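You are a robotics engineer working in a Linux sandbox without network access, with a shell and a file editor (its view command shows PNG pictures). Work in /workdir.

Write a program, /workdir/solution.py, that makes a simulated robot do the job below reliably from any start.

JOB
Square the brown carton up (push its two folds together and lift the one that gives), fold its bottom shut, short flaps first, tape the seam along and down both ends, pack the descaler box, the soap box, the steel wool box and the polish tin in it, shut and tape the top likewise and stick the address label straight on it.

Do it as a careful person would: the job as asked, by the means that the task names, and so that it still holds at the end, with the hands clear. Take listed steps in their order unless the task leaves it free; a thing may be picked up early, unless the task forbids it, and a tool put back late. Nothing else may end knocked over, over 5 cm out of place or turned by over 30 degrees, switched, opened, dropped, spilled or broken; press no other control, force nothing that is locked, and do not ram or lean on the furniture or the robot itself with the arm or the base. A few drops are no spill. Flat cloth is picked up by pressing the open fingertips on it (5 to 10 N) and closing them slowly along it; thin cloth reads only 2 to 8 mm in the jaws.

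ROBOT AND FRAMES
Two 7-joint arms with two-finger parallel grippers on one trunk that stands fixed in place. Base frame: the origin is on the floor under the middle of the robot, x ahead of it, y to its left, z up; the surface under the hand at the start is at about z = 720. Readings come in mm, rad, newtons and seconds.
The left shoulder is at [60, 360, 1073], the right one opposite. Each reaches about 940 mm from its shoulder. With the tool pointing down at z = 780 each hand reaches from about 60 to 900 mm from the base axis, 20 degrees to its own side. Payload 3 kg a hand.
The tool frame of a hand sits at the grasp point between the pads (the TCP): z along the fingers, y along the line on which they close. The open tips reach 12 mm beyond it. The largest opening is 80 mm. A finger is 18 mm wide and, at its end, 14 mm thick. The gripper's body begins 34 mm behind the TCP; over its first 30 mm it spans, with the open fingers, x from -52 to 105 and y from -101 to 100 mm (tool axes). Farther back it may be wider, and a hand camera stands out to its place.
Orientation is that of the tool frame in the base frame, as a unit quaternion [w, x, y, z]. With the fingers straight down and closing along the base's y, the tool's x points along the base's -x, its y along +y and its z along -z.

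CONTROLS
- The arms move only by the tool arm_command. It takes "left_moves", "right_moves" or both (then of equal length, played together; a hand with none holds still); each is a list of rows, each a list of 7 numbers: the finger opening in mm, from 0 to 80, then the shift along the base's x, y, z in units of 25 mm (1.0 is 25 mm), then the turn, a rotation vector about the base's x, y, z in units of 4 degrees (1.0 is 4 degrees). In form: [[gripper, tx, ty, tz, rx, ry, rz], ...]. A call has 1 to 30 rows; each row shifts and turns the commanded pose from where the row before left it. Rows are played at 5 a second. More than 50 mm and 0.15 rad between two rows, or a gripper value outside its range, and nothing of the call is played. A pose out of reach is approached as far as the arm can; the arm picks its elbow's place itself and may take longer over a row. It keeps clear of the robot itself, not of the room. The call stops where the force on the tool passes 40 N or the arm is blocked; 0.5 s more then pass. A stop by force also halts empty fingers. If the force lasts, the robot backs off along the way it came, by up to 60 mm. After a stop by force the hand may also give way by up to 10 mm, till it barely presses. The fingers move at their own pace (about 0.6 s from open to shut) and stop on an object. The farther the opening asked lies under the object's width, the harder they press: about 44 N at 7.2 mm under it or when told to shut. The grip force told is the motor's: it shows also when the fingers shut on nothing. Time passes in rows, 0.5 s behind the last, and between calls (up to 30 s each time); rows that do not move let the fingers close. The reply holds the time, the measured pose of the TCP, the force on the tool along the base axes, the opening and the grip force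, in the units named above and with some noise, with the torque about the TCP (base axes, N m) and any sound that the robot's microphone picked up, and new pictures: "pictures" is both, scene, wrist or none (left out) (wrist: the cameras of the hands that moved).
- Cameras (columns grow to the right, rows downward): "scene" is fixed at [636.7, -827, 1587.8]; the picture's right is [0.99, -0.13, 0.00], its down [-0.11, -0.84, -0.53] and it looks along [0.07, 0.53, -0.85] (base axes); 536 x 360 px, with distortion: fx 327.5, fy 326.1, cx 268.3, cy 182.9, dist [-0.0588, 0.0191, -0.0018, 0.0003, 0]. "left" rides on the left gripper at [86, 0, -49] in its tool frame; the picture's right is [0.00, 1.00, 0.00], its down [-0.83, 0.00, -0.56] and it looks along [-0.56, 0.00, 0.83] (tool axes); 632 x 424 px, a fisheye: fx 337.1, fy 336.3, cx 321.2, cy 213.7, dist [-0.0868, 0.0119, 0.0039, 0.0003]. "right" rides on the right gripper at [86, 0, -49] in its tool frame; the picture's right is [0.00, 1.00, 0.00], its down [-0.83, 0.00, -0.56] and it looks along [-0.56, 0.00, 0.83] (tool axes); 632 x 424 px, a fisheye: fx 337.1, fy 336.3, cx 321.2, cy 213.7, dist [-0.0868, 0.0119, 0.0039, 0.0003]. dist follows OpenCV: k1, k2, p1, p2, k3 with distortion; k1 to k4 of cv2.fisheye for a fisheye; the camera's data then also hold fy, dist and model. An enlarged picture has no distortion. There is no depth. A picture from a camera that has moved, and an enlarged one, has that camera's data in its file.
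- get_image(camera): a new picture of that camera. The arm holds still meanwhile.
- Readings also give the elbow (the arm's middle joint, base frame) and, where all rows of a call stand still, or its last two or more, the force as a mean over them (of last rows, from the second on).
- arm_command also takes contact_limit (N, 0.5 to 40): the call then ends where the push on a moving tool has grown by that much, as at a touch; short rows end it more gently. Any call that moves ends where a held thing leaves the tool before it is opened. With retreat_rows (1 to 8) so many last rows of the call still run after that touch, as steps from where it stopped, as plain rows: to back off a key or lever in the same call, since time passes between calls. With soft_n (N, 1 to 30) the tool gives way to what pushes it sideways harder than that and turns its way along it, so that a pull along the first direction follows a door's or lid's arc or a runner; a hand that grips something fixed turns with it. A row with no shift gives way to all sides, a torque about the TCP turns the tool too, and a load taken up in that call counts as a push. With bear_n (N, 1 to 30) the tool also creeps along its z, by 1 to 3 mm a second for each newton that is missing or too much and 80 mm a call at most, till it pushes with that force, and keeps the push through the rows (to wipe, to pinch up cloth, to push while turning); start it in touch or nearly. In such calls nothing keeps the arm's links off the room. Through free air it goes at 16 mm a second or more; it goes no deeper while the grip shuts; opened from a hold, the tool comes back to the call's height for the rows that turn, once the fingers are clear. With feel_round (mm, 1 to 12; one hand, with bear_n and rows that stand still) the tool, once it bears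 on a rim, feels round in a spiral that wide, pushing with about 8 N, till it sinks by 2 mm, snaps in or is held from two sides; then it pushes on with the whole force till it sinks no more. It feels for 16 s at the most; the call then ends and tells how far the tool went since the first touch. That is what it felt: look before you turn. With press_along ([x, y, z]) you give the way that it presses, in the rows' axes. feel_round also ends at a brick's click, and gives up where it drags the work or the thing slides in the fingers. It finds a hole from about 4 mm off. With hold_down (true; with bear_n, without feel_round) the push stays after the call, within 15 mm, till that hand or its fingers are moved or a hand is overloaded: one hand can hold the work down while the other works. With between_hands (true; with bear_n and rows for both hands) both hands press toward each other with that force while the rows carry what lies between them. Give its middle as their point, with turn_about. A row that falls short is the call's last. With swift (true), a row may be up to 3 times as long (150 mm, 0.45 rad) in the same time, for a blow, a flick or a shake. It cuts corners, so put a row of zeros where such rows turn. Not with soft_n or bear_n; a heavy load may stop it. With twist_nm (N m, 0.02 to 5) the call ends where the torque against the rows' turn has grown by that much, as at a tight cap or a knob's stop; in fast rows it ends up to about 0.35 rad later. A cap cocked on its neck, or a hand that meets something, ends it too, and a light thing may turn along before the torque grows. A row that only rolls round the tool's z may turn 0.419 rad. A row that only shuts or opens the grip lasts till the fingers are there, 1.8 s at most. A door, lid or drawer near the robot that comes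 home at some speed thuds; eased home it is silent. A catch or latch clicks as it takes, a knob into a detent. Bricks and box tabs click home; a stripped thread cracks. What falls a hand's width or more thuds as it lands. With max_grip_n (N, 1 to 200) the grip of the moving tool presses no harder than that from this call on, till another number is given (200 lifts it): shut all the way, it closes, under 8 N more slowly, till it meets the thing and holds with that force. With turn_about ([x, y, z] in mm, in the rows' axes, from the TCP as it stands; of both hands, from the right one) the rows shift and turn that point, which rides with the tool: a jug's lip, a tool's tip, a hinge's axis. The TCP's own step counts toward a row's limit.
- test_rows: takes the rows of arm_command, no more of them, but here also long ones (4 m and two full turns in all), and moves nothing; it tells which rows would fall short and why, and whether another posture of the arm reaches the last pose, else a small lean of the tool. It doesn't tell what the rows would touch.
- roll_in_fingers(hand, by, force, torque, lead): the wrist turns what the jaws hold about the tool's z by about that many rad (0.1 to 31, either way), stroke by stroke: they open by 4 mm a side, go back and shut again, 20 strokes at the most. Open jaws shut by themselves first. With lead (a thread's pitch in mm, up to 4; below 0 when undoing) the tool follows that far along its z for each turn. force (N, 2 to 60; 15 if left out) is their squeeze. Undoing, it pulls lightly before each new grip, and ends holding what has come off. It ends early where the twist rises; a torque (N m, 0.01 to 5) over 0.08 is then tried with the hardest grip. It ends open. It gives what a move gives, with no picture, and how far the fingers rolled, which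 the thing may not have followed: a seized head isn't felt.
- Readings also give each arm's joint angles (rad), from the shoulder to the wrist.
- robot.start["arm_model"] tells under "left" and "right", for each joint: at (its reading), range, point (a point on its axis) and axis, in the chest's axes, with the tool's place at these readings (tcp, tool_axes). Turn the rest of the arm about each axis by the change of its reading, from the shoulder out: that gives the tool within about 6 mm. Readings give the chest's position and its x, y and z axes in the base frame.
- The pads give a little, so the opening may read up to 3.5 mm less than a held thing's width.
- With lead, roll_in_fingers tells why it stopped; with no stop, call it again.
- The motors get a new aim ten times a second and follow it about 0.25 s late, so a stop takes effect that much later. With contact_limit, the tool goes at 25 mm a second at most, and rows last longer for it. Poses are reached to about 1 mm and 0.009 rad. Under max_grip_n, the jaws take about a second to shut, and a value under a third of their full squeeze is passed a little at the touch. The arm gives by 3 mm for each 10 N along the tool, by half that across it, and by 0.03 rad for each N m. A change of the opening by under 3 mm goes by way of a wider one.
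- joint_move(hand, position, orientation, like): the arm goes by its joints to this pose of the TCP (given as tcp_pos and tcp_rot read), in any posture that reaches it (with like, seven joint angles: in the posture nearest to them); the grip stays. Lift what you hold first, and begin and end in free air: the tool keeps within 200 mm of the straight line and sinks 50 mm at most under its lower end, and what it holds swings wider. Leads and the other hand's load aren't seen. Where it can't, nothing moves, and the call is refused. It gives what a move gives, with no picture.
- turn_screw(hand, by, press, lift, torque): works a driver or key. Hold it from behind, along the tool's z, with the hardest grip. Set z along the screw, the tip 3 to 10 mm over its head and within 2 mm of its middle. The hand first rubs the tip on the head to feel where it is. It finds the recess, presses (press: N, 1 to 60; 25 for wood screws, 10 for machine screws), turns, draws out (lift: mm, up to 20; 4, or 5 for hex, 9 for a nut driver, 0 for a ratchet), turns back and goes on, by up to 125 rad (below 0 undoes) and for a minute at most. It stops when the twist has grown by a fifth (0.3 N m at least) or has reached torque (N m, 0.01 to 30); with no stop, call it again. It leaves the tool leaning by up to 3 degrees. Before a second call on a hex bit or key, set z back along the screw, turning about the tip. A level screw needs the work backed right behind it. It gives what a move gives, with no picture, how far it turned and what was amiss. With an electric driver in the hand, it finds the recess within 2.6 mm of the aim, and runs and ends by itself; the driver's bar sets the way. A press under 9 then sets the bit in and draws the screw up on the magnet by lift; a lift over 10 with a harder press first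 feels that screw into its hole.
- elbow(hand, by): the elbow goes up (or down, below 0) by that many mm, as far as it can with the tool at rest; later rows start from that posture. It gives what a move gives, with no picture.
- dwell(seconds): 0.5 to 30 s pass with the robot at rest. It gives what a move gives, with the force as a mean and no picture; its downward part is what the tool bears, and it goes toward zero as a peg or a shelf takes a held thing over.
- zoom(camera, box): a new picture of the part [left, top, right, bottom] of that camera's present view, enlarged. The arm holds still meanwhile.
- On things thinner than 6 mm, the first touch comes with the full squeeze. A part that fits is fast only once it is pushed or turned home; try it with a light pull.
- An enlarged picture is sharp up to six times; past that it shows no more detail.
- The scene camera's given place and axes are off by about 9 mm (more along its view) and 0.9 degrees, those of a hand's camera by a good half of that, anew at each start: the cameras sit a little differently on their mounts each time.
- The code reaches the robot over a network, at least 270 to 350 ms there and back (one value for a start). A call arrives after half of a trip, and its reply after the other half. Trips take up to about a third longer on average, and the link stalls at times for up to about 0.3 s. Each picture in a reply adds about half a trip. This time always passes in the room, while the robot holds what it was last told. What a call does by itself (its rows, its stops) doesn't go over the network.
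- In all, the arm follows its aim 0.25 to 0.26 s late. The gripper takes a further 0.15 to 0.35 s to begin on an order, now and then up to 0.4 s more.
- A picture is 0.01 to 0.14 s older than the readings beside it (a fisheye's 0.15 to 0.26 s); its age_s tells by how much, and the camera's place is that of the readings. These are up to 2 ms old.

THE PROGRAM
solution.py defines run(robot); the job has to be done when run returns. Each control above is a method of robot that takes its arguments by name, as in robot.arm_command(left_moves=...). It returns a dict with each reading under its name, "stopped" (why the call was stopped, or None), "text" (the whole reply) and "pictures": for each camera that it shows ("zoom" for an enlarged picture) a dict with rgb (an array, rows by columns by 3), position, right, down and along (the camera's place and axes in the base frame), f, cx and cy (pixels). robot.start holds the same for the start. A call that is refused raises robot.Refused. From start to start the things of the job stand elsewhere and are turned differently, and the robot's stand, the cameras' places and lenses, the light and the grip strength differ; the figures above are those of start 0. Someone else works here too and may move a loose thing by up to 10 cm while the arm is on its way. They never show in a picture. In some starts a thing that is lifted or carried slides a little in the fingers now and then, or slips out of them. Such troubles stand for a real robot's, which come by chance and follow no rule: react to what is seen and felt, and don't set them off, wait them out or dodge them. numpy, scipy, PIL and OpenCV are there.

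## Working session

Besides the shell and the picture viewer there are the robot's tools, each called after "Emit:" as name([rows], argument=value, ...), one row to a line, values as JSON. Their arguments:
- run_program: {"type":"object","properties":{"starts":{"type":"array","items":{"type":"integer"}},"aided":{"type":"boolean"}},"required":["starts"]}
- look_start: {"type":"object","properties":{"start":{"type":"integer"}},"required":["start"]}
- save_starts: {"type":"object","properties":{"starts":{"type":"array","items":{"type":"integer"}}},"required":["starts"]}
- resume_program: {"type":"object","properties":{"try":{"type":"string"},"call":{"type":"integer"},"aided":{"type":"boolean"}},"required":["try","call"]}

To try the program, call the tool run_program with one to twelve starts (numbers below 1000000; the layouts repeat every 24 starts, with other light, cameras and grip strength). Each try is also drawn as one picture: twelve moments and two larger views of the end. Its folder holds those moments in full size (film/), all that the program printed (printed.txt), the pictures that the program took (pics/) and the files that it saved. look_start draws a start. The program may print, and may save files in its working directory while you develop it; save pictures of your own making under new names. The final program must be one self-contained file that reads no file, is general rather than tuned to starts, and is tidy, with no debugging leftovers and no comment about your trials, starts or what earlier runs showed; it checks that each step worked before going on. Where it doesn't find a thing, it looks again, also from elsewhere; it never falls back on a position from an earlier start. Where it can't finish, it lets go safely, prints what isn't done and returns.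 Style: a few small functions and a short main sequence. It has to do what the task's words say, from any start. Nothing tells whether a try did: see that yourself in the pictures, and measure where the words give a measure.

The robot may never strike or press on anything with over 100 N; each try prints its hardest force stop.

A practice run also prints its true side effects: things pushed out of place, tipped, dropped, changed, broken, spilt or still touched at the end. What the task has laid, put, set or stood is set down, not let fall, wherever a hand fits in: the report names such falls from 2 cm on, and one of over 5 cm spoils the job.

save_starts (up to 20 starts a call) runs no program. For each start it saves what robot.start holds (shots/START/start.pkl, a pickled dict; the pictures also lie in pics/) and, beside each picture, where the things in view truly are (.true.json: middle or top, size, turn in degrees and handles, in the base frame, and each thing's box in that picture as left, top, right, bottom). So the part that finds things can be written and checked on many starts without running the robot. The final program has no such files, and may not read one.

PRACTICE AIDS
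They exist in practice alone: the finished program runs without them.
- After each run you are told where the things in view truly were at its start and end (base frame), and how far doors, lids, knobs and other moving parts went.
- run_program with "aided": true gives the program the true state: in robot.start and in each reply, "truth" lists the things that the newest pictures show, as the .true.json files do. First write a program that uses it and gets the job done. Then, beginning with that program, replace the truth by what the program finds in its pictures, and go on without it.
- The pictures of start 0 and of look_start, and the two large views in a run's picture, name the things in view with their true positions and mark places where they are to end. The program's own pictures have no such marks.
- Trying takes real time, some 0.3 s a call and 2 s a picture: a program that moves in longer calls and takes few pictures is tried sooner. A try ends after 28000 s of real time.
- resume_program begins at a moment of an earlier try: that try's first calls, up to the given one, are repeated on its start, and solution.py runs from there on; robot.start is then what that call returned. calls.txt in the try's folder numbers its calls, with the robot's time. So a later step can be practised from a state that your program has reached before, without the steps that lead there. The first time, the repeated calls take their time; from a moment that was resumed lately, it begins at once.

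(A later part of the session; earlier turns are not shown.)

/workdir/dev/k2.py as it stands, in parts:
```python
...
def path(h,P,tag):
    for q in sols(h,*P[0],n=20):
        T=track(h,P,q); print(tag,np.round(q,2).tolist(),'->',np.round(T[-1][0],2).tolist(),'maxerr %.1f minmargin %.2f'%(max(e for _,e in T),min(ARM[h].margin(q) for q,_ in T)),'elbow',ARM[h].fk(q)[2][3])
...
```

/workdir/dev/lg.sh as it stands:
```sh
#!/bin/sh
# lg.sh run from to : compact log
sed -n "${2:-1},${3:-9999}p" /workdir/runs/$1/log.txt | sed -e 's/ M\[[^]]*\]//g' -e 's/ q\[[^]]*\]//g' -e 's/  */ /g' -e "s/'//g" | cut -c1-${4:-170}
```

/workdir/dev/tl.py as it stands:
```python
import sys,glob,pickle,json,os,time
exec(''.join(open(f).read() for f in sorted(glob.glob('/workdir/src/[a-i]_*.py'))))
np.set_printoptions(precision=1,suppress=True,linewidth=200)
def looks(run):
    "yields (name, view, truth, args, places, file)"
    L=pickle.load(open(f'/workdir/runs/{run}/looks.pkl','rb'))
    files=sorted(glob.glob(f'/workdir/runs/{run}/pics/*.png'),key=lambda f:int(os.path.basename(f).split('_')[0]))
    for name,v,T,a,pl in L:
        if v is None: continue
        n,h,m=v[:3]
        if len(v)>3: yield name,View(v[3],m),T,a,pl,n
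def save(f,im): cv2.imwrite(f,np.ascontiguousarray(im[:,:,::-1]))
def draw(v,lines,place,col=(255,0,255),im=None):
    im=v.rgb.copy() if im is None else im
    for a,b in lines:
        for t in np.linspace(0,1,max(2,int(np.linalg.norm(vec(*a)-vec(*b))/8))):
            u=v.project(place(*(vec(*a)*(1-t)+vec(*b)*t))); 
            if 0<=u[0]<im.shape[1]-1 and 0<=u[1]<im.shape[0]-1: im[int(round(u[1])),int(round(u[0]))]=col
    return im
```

```bash
cd /workdir; dev/lg.sh 058_start9 12 130 200 | grep -v "calibr\|ERR\|good "
```

```text
11 40s __init__:523 l[640,62,1100] F[1,0,0] g80.0 
13 44s __init__/find_goods:553 l[601,0,1040] F[0,-1,0] g80.0 
15 48s __init__:528 l[639,60,1100] F[0,1,0] g80.0 
17 51s __init__/find_label:513 l[680,79,1019] F[0,0,0] g80.0 
 label (857.6,101.6/1.0 s0.86) ([857.0, 102.0, 795.0], -89.0, 0, [794.0, 796.0])
19 55s __init__/park:563 l[480,260,1080] F[0,0,0] g80.0 
20 58s make_square/draw_near:594 r[768,-333,796] F[0,0,0] g70.4 
21 60s make_square/draw_near:595 r[768,-333,753] F[0,0,1] g70.4 
22 62s make_square/draw_near:596 B r[768,-333,745] F[-1,1,7] g70.0 
23 66s make_square/draw_near:597 B r[596,-311,746] F[3,0,7] g69.3 
24 67s make_square/draw_near:598 r[594,-312,812] F[0,0,1] g70.0 
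25 70s draw_near/find_flat:571 r[616,-288,1096] F[0,0,1] g80.0 
 flat ((603.8,-198.3/-0.3 s0.54), 2) ([604.0, -201.0, 722.0], -90.0, 0) {backwall: 178}
27 77s make_square/push_folds:609 l[605,-64,860] F[-1,0,2] g0.0 r[604,-512,862] F[-1,-1,1] g0.0 
28 79s make_square/push_folds:609 l[604,-64,745] F[0,0,0] g0.0 r[605,-512,748] F[0,0,0] g0.0 
29 81s make_square/push_folds:609 l[605,-62,735] F[-1,-1,0] g0.0 r[602,-512,737] F[0,0,0] g0.0 
30 82s make_square/push_folds:611 l[606,-78,735] F[0,0,-1] g0.0 
31 84s make_square/push_folds:612 r[602,-502,737] F[0,-2,0] g0.0 touch 
32 86s make_square/push_folds:618 l[608,-75,735] F[-1,14,4] g0.0 r[601,-502,737] F[1,-15,-1] g0.0 
33 88s make_square/push_folds:618 l[610,-75,735] F[-2,28,7] g0.0 r[600,-502,738] F[-1,-27,0] g0.0 
34 90s make_square/push_folds:618 l[611,-75,735] F[-2,33,9] g0.0 r[600,-502,738] F[0,-34,0] g0.0 
35 93s make_square/push_folds:623 r[600,-500,756] F[0,-34,3] g0.0 
36 99s make_square/push_folds:624 r[602,-453,859] F[-1,-10,4] g0.0 
37 108s make_square/push_folds:625 
38 111s make_square/push_folds:626 r[601,-514,778] F[1,0,0] g0.0 
39 113s make_square/push_folds:627 l[606,-92,949] F[0,-1,-1] g0.0 r[602,-515,950] F[0,0,-1] g0.0 
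40 116s push_folds/park:563 l[482,264,1079] F[1,0,1] g0.0 
41 120s make_square/find_flat:571 r[620,-310,1100] F[-1,0,0] g79.6 
 flat ((604.3,-212.7/-0.3 s0.49), 17) ([604.0, -222.0, 722.0], -90.0, 0) {backwall: 163}
43 124s make_square/roll_square:639 r[560,-441,999] F[1,1,0] g16.0 
44 129s make_square/roll_square:640 J r[448,-381,887] F[0,0,0] g16.0 
45 130s make_square/roll_square:641 r[449,-381,749] F[0,0,0] g16.0 TXT ["right hand out of reach, approached as far as the arm can: row 4 (row 4: the arm would meet the robots body; short by 11.0 mm a
46 132s make_square/roll_square:642 r[483,-380,737] F[-1,0,1] g16.0 
47 134s make_square/roll_square:643 r[483,-380,737] F[-1,0,1] g2.3 
48 138s make_square/roll_square:645 r[484,-386,769] F[-1,1,0] g0.0 STOP row 14 (right hand): the held thing left the tool; the commanded pose is now the measured 
49 140s square_up/withdraw:378 r[484,-386,769] F[0,0,1] g12.0 
50 141s square_up/withdraw:379 r[444,-386,769] F[0,0,0] g12.0 TXT ["right hand out of reach, approached as far as the arm can: row 3 (row 3: the arm would meet the robots body; short by 6.0 mm and 0.0
51 142s square_up/withdraw:380 r[444,-386,773] F[-1,1,-1] g12.0 TXT ["right hand out of reach, approached as far as the arm can: row 1 (row 1: the arm would meet the robots body; short by 38.0 mm and 
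52 146s square_up:696 J r[560,-386,1080] F[0,-1,-1] g12.0 
53 148s make_square/find_flat:571 r[620,-284,1100] F[0,1,1] g80.0 
 flat ((620.2,-208.7/8.8 s0.56), 12) ([620.0, -211.0, 722.0], -81.0, 0) {backwall: 169}
55 156s make_square/draw_near:594 r[655,-435,825] F[0,0,0] g70.1 
56 158s make_square/draw_near:595 r[656,-435,752] F[0,0,0] g70.1 
57 160s make_square/draw_near:596 B r[655,-435,742] F[-3,0,7] g70.6 
58 162s make_square/draw_near:597 B r[602,-428,742] F[4,1,7] g70.0 
59 163s make_square/draw_near:598 r[600,-427,807] F[-1,0,1] g70.0 
60 166s draw_near/find_flat:571 r[618,-284,1096] F[0,1,0] g79.8 
 flat ((614.4,-199.6/-2.8 s0.54), 2) ([614.0, -201.0, 722.0], -93.0, 0) {backwall: 178}
62 172s make_square/push_folds:609 l[623,-61,859] F[0,-1,0] g0.0 r[599,-514,862] F[0,0,0] g0.2 
63 174s make_square/push_folds:609 l[623,-61,745] F[0,0,0] g0.0 r[599,-514,748] F[1,0,1] g0.2 
64 176s make_square/push_folds:609 l[621,-65,735] F[0,0,0] g0.0 r[599,-514,737] F[0,-1,-1] g0.2 
65 177s make_square/push_folds:611 l[621,-81,735] F[1,0,0] g0.0 
66 179s make_square/push_folds:612 r[600,-505,737] F[0,0,0] g0.2 touch 
67 181s make_square/push_folds:618 l[624,-78,735] F[0,15,4] g0.0 r[600,-504,737] F[-1,-14,0] g0.2 
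68 184s make_square/push_folds:618 l[626,-78,735] F[0,28,5] g0.0 r[599,-504,739] F[-2,-29,1] g0.2 
69 185s make_square/push_folds:618 l[626,-78,735] F[-1,33,7] g0.0 r[599,-504,739] F[-2,-34,2] g0.2 
70 189s make_square/push_folds:623 r[600,-502,757] F[-4,-33,3] g0.2 
71 195s make_square/push_folds:624 r[603,-456,860] F[-1,-10,4] g0.2 
72 204s make_square/push_folds:625 
73 207s make_square/push_folds:626 r[600,-518,778] F[0,0,-1] g0.2 
74 209s make_square/push_folds:627 l[622,-94,950] F[0,0,0] g0.0 r[600,-518,950] F[1,-1,0] g0.2 
75 212s push_folds/park:563 l[481,264,1079] F[1,0,-1] g0.0 
76 215s make_square/find_flat:571 r[620,-309,1100] F[0,0,-1] g79.7 
 flat ((613.6,-221.6/-2.6 s0.56), 12) ([613.0, -224.0, 722.0], -93.0, 0) {backwall: 169}
78 220s make_square/roll_square:639 r[561,-444,999] F[0,0,0] g15.7 
79 225s make_square/roll_square:640 J r[452,-384,883] F[-1,0,0] g15.7 
80 227s make_square/roll_square:641 r[450,-385,739] F[-1,0,0] g15.7 TXT ["right hand out of reach, approached as far as the arm can: row 4 (row 4: the arm would meet the robots body; short by 6.0 mm a
81 229s make_square/roll_square:642 r[486,-385,733] F[0,0,0] g15.7 
82 231s make_square/roll_square:643 r[486,-385,733] F[0,1,0] g0.0 
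83 233s square_up/withdraw:378 r[486,-385,733] F[0,0,0] g11.6 
84 234s square_up/withdraw:379 r[452,-384,733] F[0,-1,1] g11.6 TXT ["right hand out of reach, approached as far as the arm can: row 3 (row 3: the arm would meet the robots body; short by 11.0 mm and 0
85 236s square_up/withdraw:380 r[450,-383,958] F[-1,0,0] g11.6 STOP row 7 (right hand): the arm was blocked (forearm on something outside); the commanded pos TXT [the right forearm leant on something,
86 238s withdraw:378 r[450,-383,957] F[0,0,0] g24.3 TXT [the right forearm leant on something, up to 21 N]
87 239s withdraw:379 r[450,-382,956] F[1,0,1] g24.3 STOP row 1 (right hand): the arm was blocked (forearm on something outside); the commanded pos TXT [the right forearm leant on something, up to 38 N
88 242s withdraw:378 l[481,262,1078] F[0,0,0] g12.0 TXT [the right forearm leant on something, up to 24 N]
89 243s withdraw:379 l[480,263,1124] F[0,0,-1] g12.0 TXT [the right forearm leant on something, up to 24 N]
90 244s withdraw:380 l[480,263,1124] F[1,1,0] g12.0 TXT [the right forearm leant on something, up to 23 N]
END 90 ([632.0, -214.0, 722.0], -89.0, 0) {backwall: 171}
```

View /workdir/runs/058_start9/film.png

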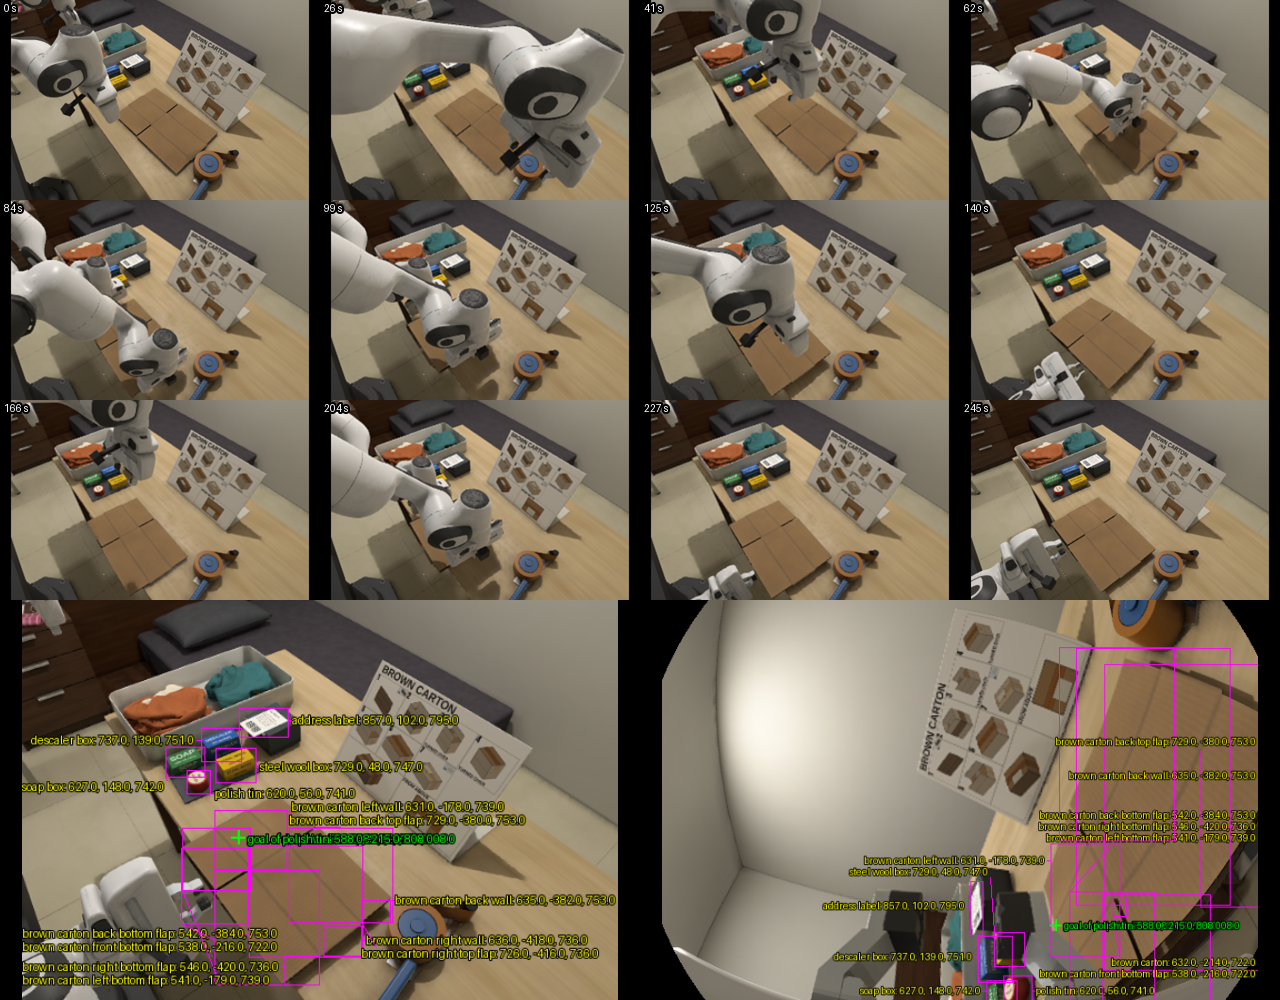

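```bash
cd /workdir && for r in 057_start9 057_start0 057_start17 058_start0 058_start3 058_start12 056_start21 056_start9; do echo $r; grep -B1 -A5 "roll_square:6.. *r\[5[56]" runs/$r/log.txt | sed -e 's/ M\[[^]]*\]//g' -e 's/  */ /g' | cut -c1-250 | grep -v "^--" | head -8; done; grep "^45 \|^80 \|^44 \|^79 " runs/058_start9/log.txt; grep "gun " runs/058_start9/log.txt | head -2
```

```text
057_start9
 ERR(0.0,5.9/0.7)
65 173s make_square/roll_square:636 r[559,-442,1002] F[0,1,0] g16.2 
66 177s make_square/roll_square:637 J r[455,-383,883] F[0,0,0] g16.2 q[-1.7,0.8,1.0,3.0,2.5,1.3,0.6] 
67 179s make_square/roll_square:638 r[455,-384,733] F[0,0,0] g16.2 
68 180s make_square/roll_square:639 r[488,-384,733] F[-1,0,0] g16.2 
69 183s make_square/roll_square:640 r[489,-384,732] F[-1,0,0] g3.0 
70 189s make_square/roll_square:642 r[490,-352,759] F[1,1,0] g3.0 
057_start0
 ERR(-0.1,2.1/0.5)
51 138s make_square/roll_square:636 r[555,-596,999] F[-1,-1,0] g16.5 
52 142s make_square/roll_square:637 J r[449,-536,887] F[0,0,0] g16.5 q[-2.0,0.6,1.0,2.8,2.2,1.2,1.0] 
53 144s make_square/roll_square:638 r[450,-536,736] F[0,1,0] g16.5 
54 145s make_square/roll_square:639 r[484,-535,738] F[0,0,-1] g16.5 
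55 147s make_square/roll_square:640 r[484,-535,738] F[1,1,0] g3.1 
56 153s make_square/roll_square:642 r[484,-505,760] F[0,2,3] g3.1 
057_start17
 ERR(-0.3,1.4/0.1)
61 158s make_square/roll_square:636 r[557,-546,999] F[0,0,1] g16.7 
62 162s make_square/roll_square:637 J r[450,-487,887] F[-1,-1,1] g16.7 q[-1.9,0.6,1.0,2.9,2.3,1.2,0.9] 
63 164s make_square/roll_square:638 r[450,-489,737] F[0,1,0] g16.7 
64 166s make_square/roll_square:639 r[486,-488,738] F[-1,-1,1] g16.7 
65 168s make_square/roll_square:640 r[486,-488,738] F[0,1,0] g2.9 
66 174s make_square/roll_square:642 r[486,-456,759] F[0,-1,3] g3.1 
058_start0
 ERR(0.2,2.0/-0.1)
45 125s make_square/roll_square:639 r[560,-608,1002] F[0,0,0] g16.3 
46 129s make_square/roll_square:640 J r[445,-553,887] F[0,0,0] g16.3 q[-2.0,0.6,1.0,2.8,2.1,1.1,1.0] 
47 131s make_square/roll_square:641 r[446,-552,736] F[0,0,1] g16.3 
48 132s make_square/roll_square:642 r[478,-553,738] F[0,1,0] g16.3 
49 134s make_square/roll_square:643 r[478,-553,738] F[-1,0,0] g2.9 
50 140s make_square/roll_square:645 r[481,-521,759] F[-1,1,4] g2.9 
058_start3
 ERR(-1.9,4.0/0.8)
57 160s make_square/roll_square:639 r[560,-522,1000] F[0,0,1] g16.0 
58 164s make_square/roll_square:640 J r[455,-463,887] F[0,-1,0] g16.0 q[-1.9,0.6,1.0,2.9,2.3,1.2,0.9] 
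59 166s make_square/roll_square:641 r[457,-464,738] F[0,0,0] g16.0 
60 167s make_square/roll_square:642 r[490,-462,737] F[0,0,0] g16.0 
61 170s make_square/roll_square:643 r[490,-462,737] F[-1,0,0] g3.2 
62 176s make_square/roll_square:645 r[489,-430,759] F[0,0,0] g3.2 
058_start12
 ERR(-0.8,2.6/0.1)
50 141s make_square/roll_square:639 r[560,-509,1000] F[0,0,0] g15.7 
51 146s make_square/roll_square:640 J r[448,-449,887] F[0,0,1] g15.7 q[-1.9,0.7,1.0,2.9,2.4,1.3,0.7] 
52 147s make_square/roll_square:641 r[449,-449,750] F[0,-1,-1] g15.7 q[-1.5,1.1,0.5,2.6,2.1,1.4,0.6] TXT ["right hand out of reach, approached as far as the arm can: row 4 (row 4: the arm would meet the robot's body; short by 13.0 mm and 0.0 rad)"]
53 149s make_square/roll_square:642 r[483,-451,738] F[0,0,0] g15.7 
54 151s make_square/roll_square:643 r[483,-450,738] F[0,0,0] g0.2 
55 154s square_up/withdraw:378 r[483,-451,738] F[0,0,0] g11.8 
 ERR(-2.3,2.4/0.3)
056_start21
056_start9
44 129s make_square/roll_square:640 J r[448,-381,887] F[0,0,0] M[-0.0,-0.0,-0.0] g16.0 q[-1.7,0.8,1.0,3.0,2.5,1.3,0.6]  
45 130s make_square/roll_square:641  r[449,-381,749] F[0,0,0] M[-0.0,0.0,0.0] g16.0 q[-1.4,1.2,0.5,2.7,2.2,1.5,0.5]  TXT ["right hand out of reach, approached as far as the arm can: row 4 (row 4: the arm would meet the robot's body; short by 11.0 mm and 0.0 rad)"]
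79 225s make_square/roll_square:640 J r[452,-384,883] F[-1,0,0] M[0.0,-0.0,0.0] g15.7 q[-1.7,0.9,1.0,3.0,2.5,1.4,0.6]  
80 227s make_square/roll_square:641  r[450,-385,739] F[-1,0,0] M[0.0,0.0,-0.0] g15.7 q[-1.4,1.2,0.5,2.6,2.2,1.5,0.5]  TXT ["right hand out of reach, approached as far as the arm can: row 4 (row 4: the arm would meet the robot's body; short by 6.0 mm and 0.0 rad)"]
   gun (729.6,-593.0/13.0 s0.73)
```

```bash
cd /workdir && grep -n "take_over" runs/058_start3/log.txt | tail -1; awk '/take_over/{f=1} f' runs/058_start3/log.txt | sed -e 's/ M\[[^]]*\]//g' -e 's/ q\[[^]]*\]//g' -e 's/  */ /g' -e "s/'//g" | cut -c1-190 | head -64
```

```text
136:128 345s shut_bottom/take_over:826  r[640,-481,1028] F[0,1,0] M[-0.0,0.0,0.0] g0.0  
123 337s shut_bottom/take_over:824 B r[640,-350,923] F[-4,0,13] g0.0 
124 338s take_over/press_at:812 l[607,-287,946] F[2,1,2] g0.0 
125 339s take_over/press_at:813 l[593,-315,945] F[0,1,1] g0.0 
126 341s take_over/press_at:814 l[593,-315,942] F[1,-1,3] g0.0 touch 
127 343s take_over/press_at:815 B l[593,-316,923] F[0,-4,9] g0.0 
128 345s shut_bottom/take_over:826 r[640,-481,1028] F[0,1,0] g0.0 
 state ([627.0, -402.0, 856.0], 4.0, 90) {frontB: 90, backB: 88, rightB: 92, leftB: 94, backwall: 92, backT: 2} []
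130 350s take_gun/find_gun:507 r[618,-633,1073] F[1,0,1] g80.2 
 gun (716.4,-693.6/16.6 s0.67)
 no truth find_gun blue tape gun
132 353s lay_tape/take_gun:865 r[671,-724,801] F[0,0,-2] g55.8 
133 356s lay_tape/take_gun:866 r[672,-725,752] F[0,1,1] g55.8 
134 359s lay_tape/take_gun:866 r[672,-725,752] F[0,0,0] g21.9 
135 361s lay_tape/take_gun:868 r[672,-725,951] F[1,0,-3] g21.9 
 gun in hand [-3.3 0.8 18.2]
137 365s run_gun/tape_far_end:895 r[634,-496,1122] F[0,0,-4] g21.9 
138 368s run_gun/tape_far_end:896 r[789,-310,1043] F[0,0,-4] g21.9 
139 370s run_gun/tape_far_end:897 r[772,-312,1044] F[3,0,-4] g21.9 touch 
140 372s run_gun/tape_far_end:898 B r[772,-312,1044] F[4,1,-5] g21.9 
141 375s run_gun/tape_far_end:899 B r[770,-311,1097] F[3,0,-5] g22.1 
142 378s run_gun/tape_far_end:901 r[688,-315,1112] F[-1,1,-1] g21.9 
143 379s run_gun/tape_far_end:903 B r[689,-315,1110] F[0,0,4] g21.9 
 gun in hand [-1.8 0.6 17.4]
145 381s tape_seam/lay_tape:948 r[690,-316,1159] F[0,1,-4] g21.9 
146 384s tape_seam/lay_tape:949 r[424,-477,1150] F[0,0,-4] g22.2 
147 388s lay_tape/return_gun:873 r[672,-726,902] F[0,0,-3] g21.8 
148 389s lay_tape/return_gun:874 r[670,-726,782] F[1,0,-4] g22.0 
149 392s lay_tape/return_gun:875 r[672,-726,753] F[2,0,-1] g22.0 touch 
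150 394s lay_tape/return_gun:876 r[672,-725,752] F[0,-1,-1] g56.1 
151 396s lay_tape/return_gun:877 r[672,-726,952] F[0,-1,-1] g56.1 
 state False ([628.0, -401.0, 856.0], 4.0, 90) {leftB: 94, frontB: 90, backB: 88, backwall: 92, backT: 2, rightB: 92} [(blue tape gun, [722.0, -299.0, 1070.0], 36.0, 102)]
153 398s take_gun/find_gun:507 r[620,-635,1080] F[0,0,0] g79.9 
 gun (718.4,-693.0/17.7 s0.67)
 no truth find_gun blue tape gun
155 402s lay_tape/take_gun:865 r[674,-724,802] F[1,0,1] g55.8 
156 405s lay_tape/take_gun:866 r[673,-724,752] F[0,0,0] g55.8 
157 407s lay_tape/take_gun:866 r[673,-725,753] F[0,0,2] g21.8 
158 409s lay_tape/take_gun:868 r[673,-723,952] F[0,-1,-4] g22.1 
 gun in hand [-3.4 -0.3 6.9]
160 414s run_gun/tape_far_end:895 r[636,-495,1121] F[-1,1,-4] g22.0 
161 417s run_gun/tape_far_end:896 r[791,-311,1042] F[0,0,-4] g22.0 
162 419s run_gun/tape_far_end:897 r[774,-311,1042] F[2,0,-4] g21.8 touch 
163 421s run_gun/tape_far_end:898 B r[774,-311,1042] F[4,-1,-4] g21.8 
164 424s run_gun/tape_far_end:899 B r[771,-312,1097] F[3,0,-2] g22.2 
165 426s run_gun/tape_far_end:901 r[689,-315,1112] F[0,-1,-4] g21.9 
166 428s run_gun/tape_far_end:903 B r[688,-314,1105] F[0,0,2] g21.9 
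 gun in hand [-2.7 0.4 7. ]
168 430s tape_seam/lay_tape:948 r[688,-315,1157] F[-1,0,-5] g21.9 
169 433s tape_seam/lay_tape:949 r[426,-480,1149] F[0,0,-3] g22.3 
170 436s lay_tape/return_gun:873 r[674,-725,902] F[0,0,-4] g21.9 
171 438s lay_tape/return_gun:874 r[674,-724,783] F[0,1,-2] g21.9 
172 441s lay_tape/return_gun:875 r[674,-724,754] F[-1,0,-4] g21.9 touch 
173 443s lay_tape/return_gun:876 r[674,-724,754] F[0,0,-1] g56.0 
174 445s lay_tape/return_gun:877 r[674,-725,953] F[0,-1,-1] g56.0 
 state False ([628.0, -401.0, 856.0], 4.0, 90) {leftB: 94, frontB: 90, backB: 88, rightB: 92, backwall: 92, backT: 3} [(blue tape gun, [721.0, -288.0, 1066.0], 51.0, 111)]
176 447s take_gun/find_gun:507 r[620,-634,1080] F[0,1,0] g79.7 
 gun (722.4,-689.0/19.0 s0.68)
 no truth find_gun blue tape gun
178 450s lay_tape/take_gun:865 r[679,-721,802] F[0,-1,2] g56.0 
179 454s lay_tape/take_gun:866 r[679,-722,752] F[0,0,0] g56.0 
180 456s lay_tape/take_gun:866 r[678,-722,752] F[0,0,2] g21.8 
181 458s lay_tape/take_gun:868 r[678,-721,951] F[0,0,-4] g21.8 
 gun in hand [-1.2 -0.3 14.2]
183 463s run_gun/tape_far_end:895 r[635,-493,1123] F[0,0,-4] g21.8 
```

```bash
cd /workdir && for r in 058_start12 058_start0; do awk '/take_over/{f=1} f' runs/$r/log.txt | sed -e 's/ q\[[^]]*\]//g' -e 's/  */ /g' -e "s/'//g" | cut -c1-190 | sed -n '7,24p'; echo; done; grep "   box\|^13[7-9] \|^14[0-3] " runs/058_start3/log.txt | cut -c1-200 | tail -11; grep -c heard runs/058_start3/log.txt; awk '/take_over/{f=1} f' runs/058_start3/log.txt | grep heard | cut -c1-200
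```

```text
 state ([634.0, -397.0, 856.0], 3.0, 90) {backB: 85, frontB: 90, rightB: 92, leftB: 94, backwall: 92, frontT: -3} []
158 431s take_gun/find_gun:507 r[618,-632,1074] F[0,-1,0] M[0.0,-0.0,0.0] g80.0 
 gun (722.0,-691.6/-8.7 s0.72)
 no truth find_gun blue tape gun
160 434s lay_tape/take_gun:865 r[668,-702,801] F[0,0,-1] M[0.0,-0.0,0.0] g55.9 
161 438s lay_tape/take_gun:866 r[668,-701,751] F[-1,0,0] M[-0.0,0.0,-0.0] g55.9 
162 440s lay_tape/take_gun:866 r[668,-701,752] F[-4,2,6] M[0.3,0.2,0.1] g22.0 
163 442s lay_tape/take_gun:868 r[668,-701,950] F[-1,0,-4] M[0.0,0.4,0.0] g22.0 
 gun in hand [ 0.3 0.3 29.4]
165 446s run_gun/tape_far_end:895 r[644,-495,1123] F[0,0,-4] M[-0.0,0.3,0.0] g22.0 
166 449s run_gun/tape_far_end:896 r[799,-309,1044] F[0,0,-4] M[0.0,0.1,0.0] g22.0 
167 452s run_gun/tape_far_end:897 r[781,-312,1044] F[2,1,-5] M[-0.0,-0.2,-0.0] g22.0 touch 
168 453s run_gun/tape_far_end:898 B r[780,-311,1044] F[4,0,-6] M[-0.0,-0.6,-0.0] g22.0 
169 456s run_gun/tape_far_end:899 B r[779,-311,1097] F[6,0,-5] M[0.0,-0.8,-0.1] g22.0 TXT [heard: rip, rip]
170 458s run_gun/tape_far_end:901 r[697,-314,1113] F[0,0,3] M[0.2,-0.1,0.0] g22.0 TXT [heard: rip]
171 460s run_gun/tape_far_end:903 B r[698,-314,1113] F[0,0,3] M[0.1,-0.1,0.0] g22.0 
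 gun in hand [ 0.5 0.1 28.1]
173 462s run_gun/press_at:812 l[602,-314,935] F[0,0,1] M[-0.0,0.0,0.0] g0.0 

 state ([637.0, -419.0, 856.0], 4.0, 90) {frontB: 90, backB: 85, rightB: 93, leftB: 93, backwall: 92} []
121 323s take_gun/find_gun:507 r[621,-692,1072] F[0,0,1] M[-0.0,0.0,0.0] g79.9 
 gun (727.4,-750.4/3.5 s0.71)
 no truth find_gun blue tape gun
123 327s lay_tape/take_gun:865 r[673,-768,802] F[0,-1,0] M[0.0,-0.0,0.0] g55.8 
124 330s lay_tape/take_gun:866 r[678,-769,753] F[1,0,0] M[0.0,0.0,0.0] g55.8 
125 333s lay_tape/take_gun:866 r[677,-769,754] F[-1,1,4] M[0.3,0.1,0.1] g21.9 
126 335s lay_tape/take_gun:868 r[676,-771,953] F[-1,0,-3] M[-0.1,0.3,0.0] g21.9 
 gun in hand [-2.5 0.7 26.5]
128 339s run_gun/tape_far_end:895 r[645,-516,1125] F[-1,1,-4] M[-0.0,0.2,0.0] g21.9 
129 342s run_gun/tape_far_end:896 r[799,-330,1046] F[1,0,-3] M[-0.0,0.1,0.0] g21.9 
130 344s run_gun/tape_far_end:897 r[780,-332,1045] F[2,0,-4] M[-0.1,-0.4,0.0] g21.9 touch 
131 346s run_gun/tape_far_end:898 B r[780,-332,1045] F[3,0,-4] M[-0.1,-0.6,-0.1] g21.9 
132 349s run_gun/tape_far_end:899 B r[779,-333,1098] F[4,0,-3] M[0.0,-0.7,-0.1] g21.9 TXT [heard: rip, rip]
133 351s run_gun/tape_far_end:901 r[698,-336,1111] F[0,1,0] M[0.1,-0.0,-0.0] g21.9 TXT [heard: rip]
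134 353s run_gun/tape_far_end:903 B r[698,-336,1110] F[0,0,5] M[0.1,-0.1,0.0] g21.9 
 gun in hand [-2.6 1.1 26.1]
136 355s run_gun/press_at:812 l[603,-339,933] F[0,1,0] M[0.0,0.0,-0.1] g0.2 

   box ('(631.0,-313.0/0.4 s0.48)', [57.0, 1.5]) ([630.0, -403.0, 856.0], 0.0, 90) {'rightB': 56, 'backwall': 92}
   box ('(640.6,-318.0/4.0 s0.49)', [96.0, 1.5]) ([645.0, -408.0, 856.0], 4.0, 90) {'rightB': 100, 'backwall': 92}
   box ('(636.2,-317.6/2.9 s0.50)', [94.5, 57.0]) ([639.0, -405.0, 856.0], 3.0, 90) {'leftB': 56, 'rightB': 92, 'backwall': 92}
   box ('(623.6,-316.2/2.9 s0.49)', [94.5, 91.5]) ([625.0, -404.0, 856.0], 3.0, 90) {'rightB': 92, 'leftB': 94, 'backwall': 92}
137 365s run_gun/tape_far_end:895  r[634,-496,1122] F[0,0,-4] M[-0.1,0.3,-0.0] g21.9  
138 368s run_gun/tape_far_end:896  r[789,-310,1043] F[0,0,-4] M[-0.1,0.1,0.0] g21.9  
139 370s run_gun/tape_far_end:897  r[772,-312,1044] F[3,0,-4] M[-0.1,-0.3,-0.0] g21.9 touch 
140 372s run_gun/tape_far_end:898 B r[772,-312,1044] F[4,1,-5] M[0.0,-0.6,-0.2] g21.9  
141 375s run_gun/tape_far_end:899 B r[770,-311,1097] F[3,0,-5] M[-0.1,-0.5,-0.2] g22.1  
142 378s run_gun/tape_far_end:901  r[688,-315,1112] F[-1,1,-1] M[0.1,0.1,0.0] g21.9  
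143 379s run_gun/tape_far_end:903 B r[689,-315,1110] F[0,0,4] M[0.1,-0.0,0.0] g21.9  
0
```

```bash
cd /workdir && cat > /tmp/v.py <<'EOF'
import sys; sys.path.insert(0,'/workdir/dev')
from tl import *
ims=[]
for run,k in (('058_start3',(0,1,6)),('058_start12',(0,1,2))):
    H=[v for name,v,T,a,pl,n in looks(run) if name=='held']
    ims.append(np.hstack([H[i].rgb for i in k]))
save('/tmp/a.png',np.vstack(ims))
EOF
python3 /tmp/v.py
```

```text
(no output)
```

View /tmp/a.png

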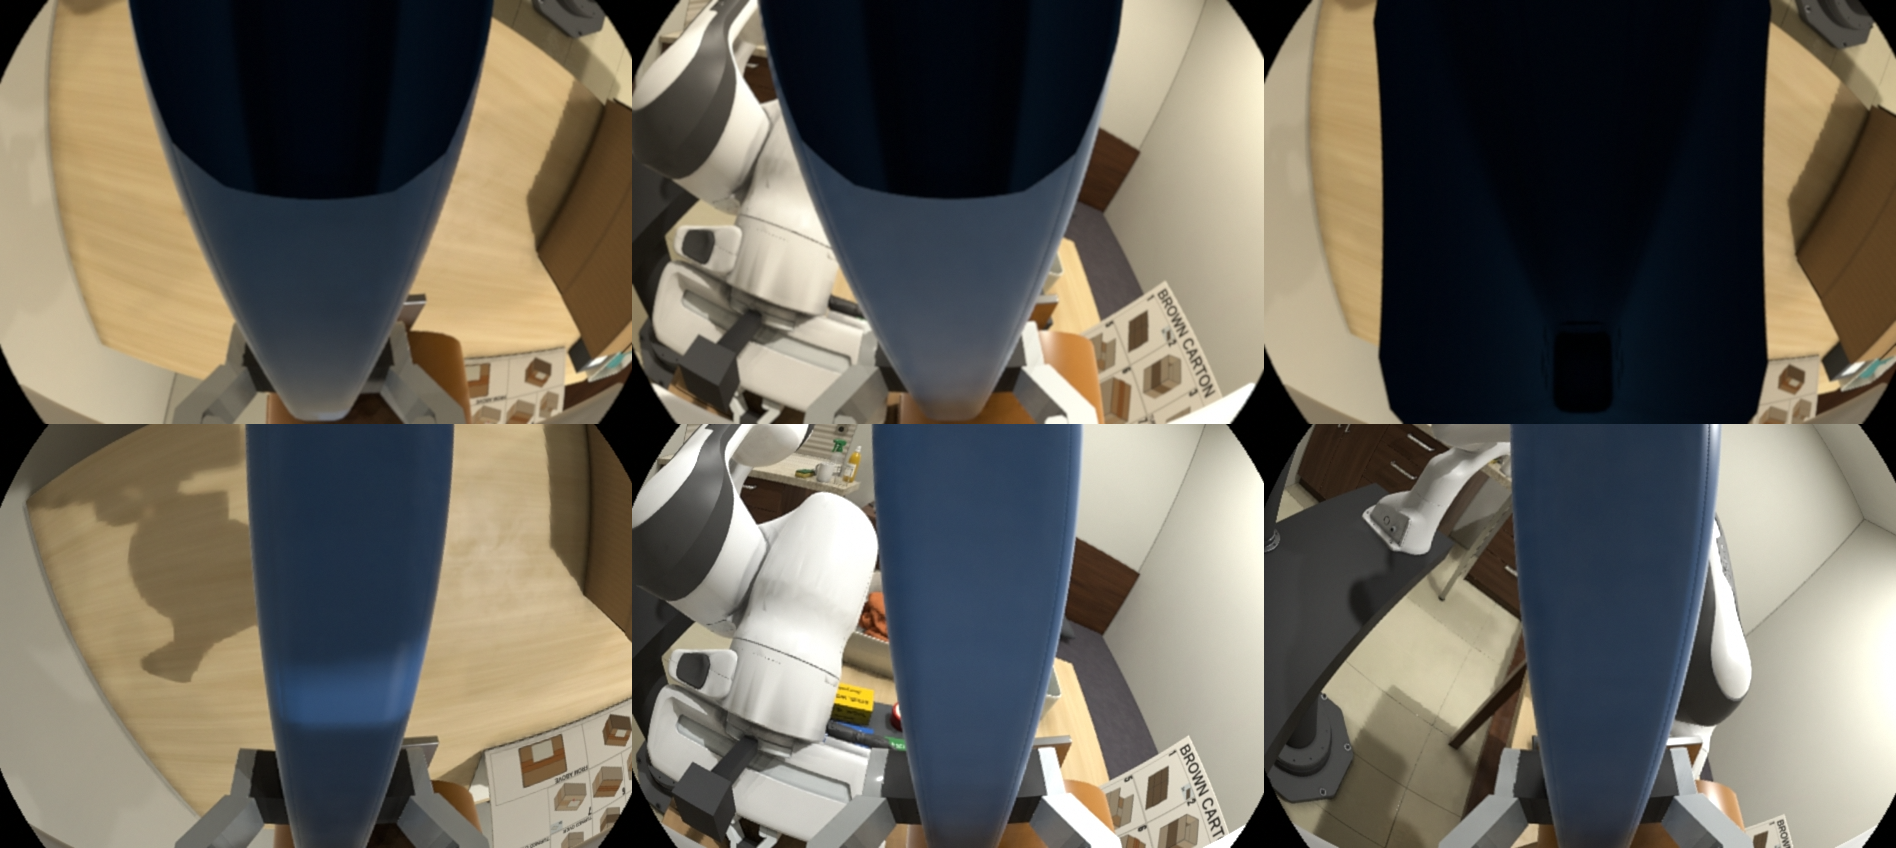

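```bash
cd /workdir && awk '/turn_over:.* J /{f=1} f' runs/058_start0/log.txt | sed -e 's/ M\[[^]]*\]//g' -e 's/ q\[[^]]*\]//g' -e 's/  */ /g' -e "s/'//g" | grep -v "ERR\|pick:\|   good \|^ good \|carry_in" | cut -c1-180 | sed -n '1,200p' | awk 'NR>14' | cut -c1-175 | head -120
```

```text
 box ((626.0,-383.8/-1.4 s0.46), [0.0, 10.5]) ([624.0, -297.0, 772.0], -1.0, 90) {leftT: 11, backwall: 92, frontB: 90, backB: 90}
201 515s pack_goods/pack:1207 r[625,-380,1058] F[1,1,0] g62.2 
202 517s look_in/find_open:705 r[625,-383,1071] F[0,1,0] g79.7 
 box ((628.0,-382.4/-1.0 s0.46), [0.0, 9.0]) ([624.0, -297.0, 772.0], -1.0, 90) {leftT: 11, backwall: 92, frontB: 90, backB: 90}
 goods [1.0, -44.0, -70.0] [(poli, [4.0, -46.0, -79.0], -9.0, 0)]
 plan steel wool box right 0 25 [0.0, 0.0, -1.0] None
 in hand True [-2.9 0.2 13.8] 0 want [-7. 0. 16.]
215 543s lower_in/find_open:705 r[630,-383,1075] F[0,1,-1] g49.6 
 box ((628.4,-384.4/-0.7 s0.44), [0.0, 9.0]) ([624.0, -297.0, 772.0], -1.0, 90) {leftT: 11, backwall: 92, frontB: 90, backB: 90}
223 564s pack_goods/pack:1207 r[630,-382,1058] F[0,0,-1] g58.5 
224 566s look_in/find_open:705 r[629,-382,1072] F[-1,0,0] g79.7 
 box ((629.2,-381.0/-2.4 s0.45), [-1.5, 10.5]) ([628.0, -296.0, 772.0], -2.0, 90) {leftT: 11, backwall: 92, frontB: 90, backB: 90}
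 goods [13.0, 16.0, -58.0] [(poli, [5.0, -47.0, -79.0], -10.0, 0), (stee, [15.0, 26.0, -71.0], -91.0, 5)]
227 569s look_in/find_open:705 r[629,-382,1072] F[0,0,0] g79.7 
 box ((629.4,-381.0/-2.6 s0.43), [0.0, 10.5]) ([628.0, -296.0, 772.0], -2.0, 90) {leftT: 11, backwall: 92, frontB: 90, backB: 90}
 goods [13.0, 16.0, -58.0] [(poli, [5.0, -47.0, -79.0], -10.0, 0), (stee, [14.0, 26.0, -71.0], -91.0, 5)]
230 575s pack_goods/push_to_far_end:1165 r[602,-354,795] F[0,0,0] g0.1 
231 577s pack_goods/push_to_far_end:1166 r[601,-352,763] F[0,0,0] g0.1 
232 584s pack_goods/push_to_far_end:1167 r[642,-355,763] F[0,0,0] g72.0 
233 589s pack_goods/push_to_far_end:1168 r[631,-355,1060] F[0,0,1] g40.0 
234 590s look_in/find_open:705 r[630,-381,1072] F[0,0,0] g79.9 
 box ((631.0,-383.0/-2.1 s0.41), [0.0, 10.5]) ([629.0, -296.0, 772.0], -2.0, 90) {leftT: 11, backwall: 92, frontB: 90, backB: 90}
 goods [113.0, 16.0, -58.0] [(poli, [5.0, -45.0, -79.0], -11.0, 0), (stee, [89.0, 26.0, -70.0], -92.0, 0)]
 plan soap box right 0 16 [0.0, 0.0, -1.0] None
 in hand True [-8.7 -0.1 10.3] 0 want [-10. 0. 12.]
247 615s lower_in/find_open:705 r[631,-384,1074] F[-1,0,-2] g54.0 
 box ((631.6,-383.4/-1.4 s0.45), [0.0, 9.0]) ([629.0, -296.0, 772.0], -2.0, 90) {leftT: 11, backwall: 92, backB: 90, frontB: 90}
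255 636s pack_goods/pack:1207 r[632,-382,1059] F[0,0,-1] g63.0 
256 638s look_in/find_open:705 r[631,-383,1072] F[0,0,0] g79.7 
 box ((630.4,-381.0/-2.7 s0.44), [-1.5, 10.5]) ([629.0, -296.0, 772.0], -2.0, 90) {leftT: 11, backwall: 92, frontB: 90, backB: 90}
 goods [-3.0, 16.0, -69.0] [(poli, [6.0, -47.0, -79.0], -11.0, 0), (stee, [90.0, 25.0, -70.0], -92.0, 0), (soap, [2.0, 34.0, -78.0], -91.0, 0)]
259 643s pack_goods/draw_in:724 r[626,-466,943] F[0,0,1] g35.9 
260 647s pack_goods/draw_in:725 r[628,-467,892] F[0,0,1] g35.9 
261 649s pack_goods/draw_in:725 r[628,-467,893] F[-1,-1,0] g3.0 
262 651s pack_goods/draw_in:726 r[635,-453,893] F[0,0,-1] g3.0 
263 653s pack_goods/draw_in:727 r[635,-453,893] F[0,0,0] g36.0 
264 654s pack_goods/draw_in:728 r[636,-454,974] F[0,0,0] g36.0 
265 657s draw_in/find_open:705 r[634,-367,1073] F[0,0,0] g79.9 
 box ((636.0,-364.8/0.0 s0.46), [0.0, 10.5]) ([632.0, -280.0, 772.0], 0.0, 90) {leftT: 11, backwall: 92, backB: 90, frontB: 90}
 plan descaler box right 0 30 [0.0, 0.0, -1.0] None
 in hand True [-3.8 0.5 15.8] 0 want [-5. 0. 17.]
278 683s lower_in/find_open:705 r[638,-365,1073] F[0,0,-2] g45.0 
 box ((634.0,-365.8/-0.2 s0.48), [-3.0, 12.0]) ([632.0, -280.0, 772.0], 0.0, 90) {leftT: 11, backwall: 92, frontB: 90, backB: 90}
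286 702s pack_goods/pack:1207 r[633,-364,1060] F[0,0,-1] g53.8 
287 704s look_in/find_open:705 r[633,-365,1073] F[0,0,0] g79.6 
 box ((636.0,-364.8/-0.9 s0.43), [0.0, 10.5]) ([632.0, -280.0, 772.0], 0.0, 90) {leftT: 11, backwall: 92, frontB: 90, backB: 90}
 goods [1.0, 28.0, -22.0] [(poli, [5.0, -46.0, -79.0], -10.0, 0), (stee, [89.0, 25.0, -70.0], -90.0, 0), (soap, [2.0, 35.0, -78.0], -90.0, 0), (desc, [1.0, 32.0, -37.0], -90.0
290 712s shut_top/find_open:705 r[634,-364,1072] F[0,0,0] g79.6 TXT [right hand out of reach, approached as far as the arm can: row 22 (row 22: joint 2, 7 at its end (1 is at 
 box ((638.8,-365.0/0.3 s0.47), [1.5, 7.5]) ([632.0, -280.0, 772.0], 0.0, 90) {leftT: 11, backwall: 92, frontB: 90, backB: 90}
293 716s shut_top/draw_in:724 r[633,-363,1073] F[0,0,-2] g47.6 TXT [right hand out of reach, approached as far as the arm can: row 1 (row 1: joint 2, 7 at its end (1 is at the
294 718s shut_top/draw_in:725 r[633,-363,1043] F[0,0,0] g35.4 TXT [right hand out of reach, approached as far as the arm can: row 9 (row 9: joint 2, 7 at its end (1 is at the 
295 721s shut_top/draw_in:725 r[633,-363,1043] F[0,0,0] g0.0 
296 723s shut_top/draw_in:727 r[633,-363,1043] F[0,0,0] g35.9 
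297 724s shut_top/draw_in:728 r[632,-362,1126] F[1,0,0] g35.9 
298 726s draw_in/find_open:705 r[632,-356,1118] F[0,0,0] g79.9 TXT [right hand out of reach, approached as far as the arm can: row 1 (row 1: joint 2, 7 at its end (1 is at the
 box ((640.8,-365.4/0.5 s0.46), [3.0, 7.5]) ([632.0, -280.0, 772.0], 0.0, 90) {leftT: 11, backwall: 92, frontB: 90}
301 729s shut_top/draw_in:724 r[631,-356,1118] F[-1,1,-1] g35.7 TXT [right hand out of reach, approached as far as the arm can: row 1 (row 1: joint 2, 7 at its end (1 is at th
302 733s shut_top/draw_in:725 r[629,-358,1070] F[1,0,0] g35.7 TXT [right hand out of reach, approached as far as the arm can: row 13 (row 13: joint 2, 7 at its end (1 is at th
303 735s shut_top/draw_in:725 r[629,-357,1070] F[0,0,0] g0.0 
304 737s shut_top/draw_in:727 r[629,-357,1070] F[0,0,0] g36.1 
305 738s shut_top/draw_in:728 r[629,-355,1149] F[0,1,0] g36.1 
306 740s draw_in/find_open:705 r[629,-351,1135] F[0,-1,0] g80.1 TXT [right hand out of reach, approached as far as the arm can: row 1 (row 1: joint 2, 7 at its end (1 is at th
 box ((640.6,-366.2/0.1 s0.47), [3.0, 7.5]) ([632.0, -280.0, 772.0], 0.0, 90) {leftT: 11, backwall: 92, frontB: 90}
309 744s shut_top/draw_in:724 r[629,-351,1135] F[0,0,0] g35.9 TXT [right hand out of reach, approached as far as the arm can: row 1 (row 1: joint 2, 7 at its end (1 is at the 
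310 747s shut_top/draw_in:725 r[627,-350,1087] F[0,0,-1] g35.9 
311 750s shut_top/draw_in:725 r[627,-350,1087] F[0,0,0] g0.1 
312 752s shut_top/draw_in:727 r[627,-350,1087] F[-1,0,0] g35.9 
313 753s shut_top/draw_in:728 r[626,-352,1165] F[1,0,-1] g35.9 
314 755s draw_in/find_open:705 r[626,-350,1154] F[0,0,-1] g80.0 TXT [right hand out of reach, approached as far as the arm can: row 1 (row 1: joint 2, 7 at its end (1 is at th
 box ((640.6,-367.0/0.3 s0.46), [3.0, 6.0]) ([632.0, -280.0, 772.0], 0.0, 90) {leftT: 11, backwall: 92, frontB: 90}
317 758s withdraw:378 r[626,-350,1154] F[0,0,0] g80.0 
318 760s withdraw:379 r[626,-364,1198] F[0,0,-1] g80.0 
319 761s withdraw:380 r[626,-364,1198] F[0,0,0] g80.0 
320 764s withdraw:378 l[480,260,1080] F[0,0,-1] g12.2 
321 765s withdraw:379 l[481,261,1123] F[0,0,0] g12.2 
322 766s withdraw:380 l[480,261,1123] F[0,0,0] g12.2 
END 322 ([632.0, -280.0, 772.0], 0.0, 90) {leftT: 11, backwall: 92, frontB: 90}
```

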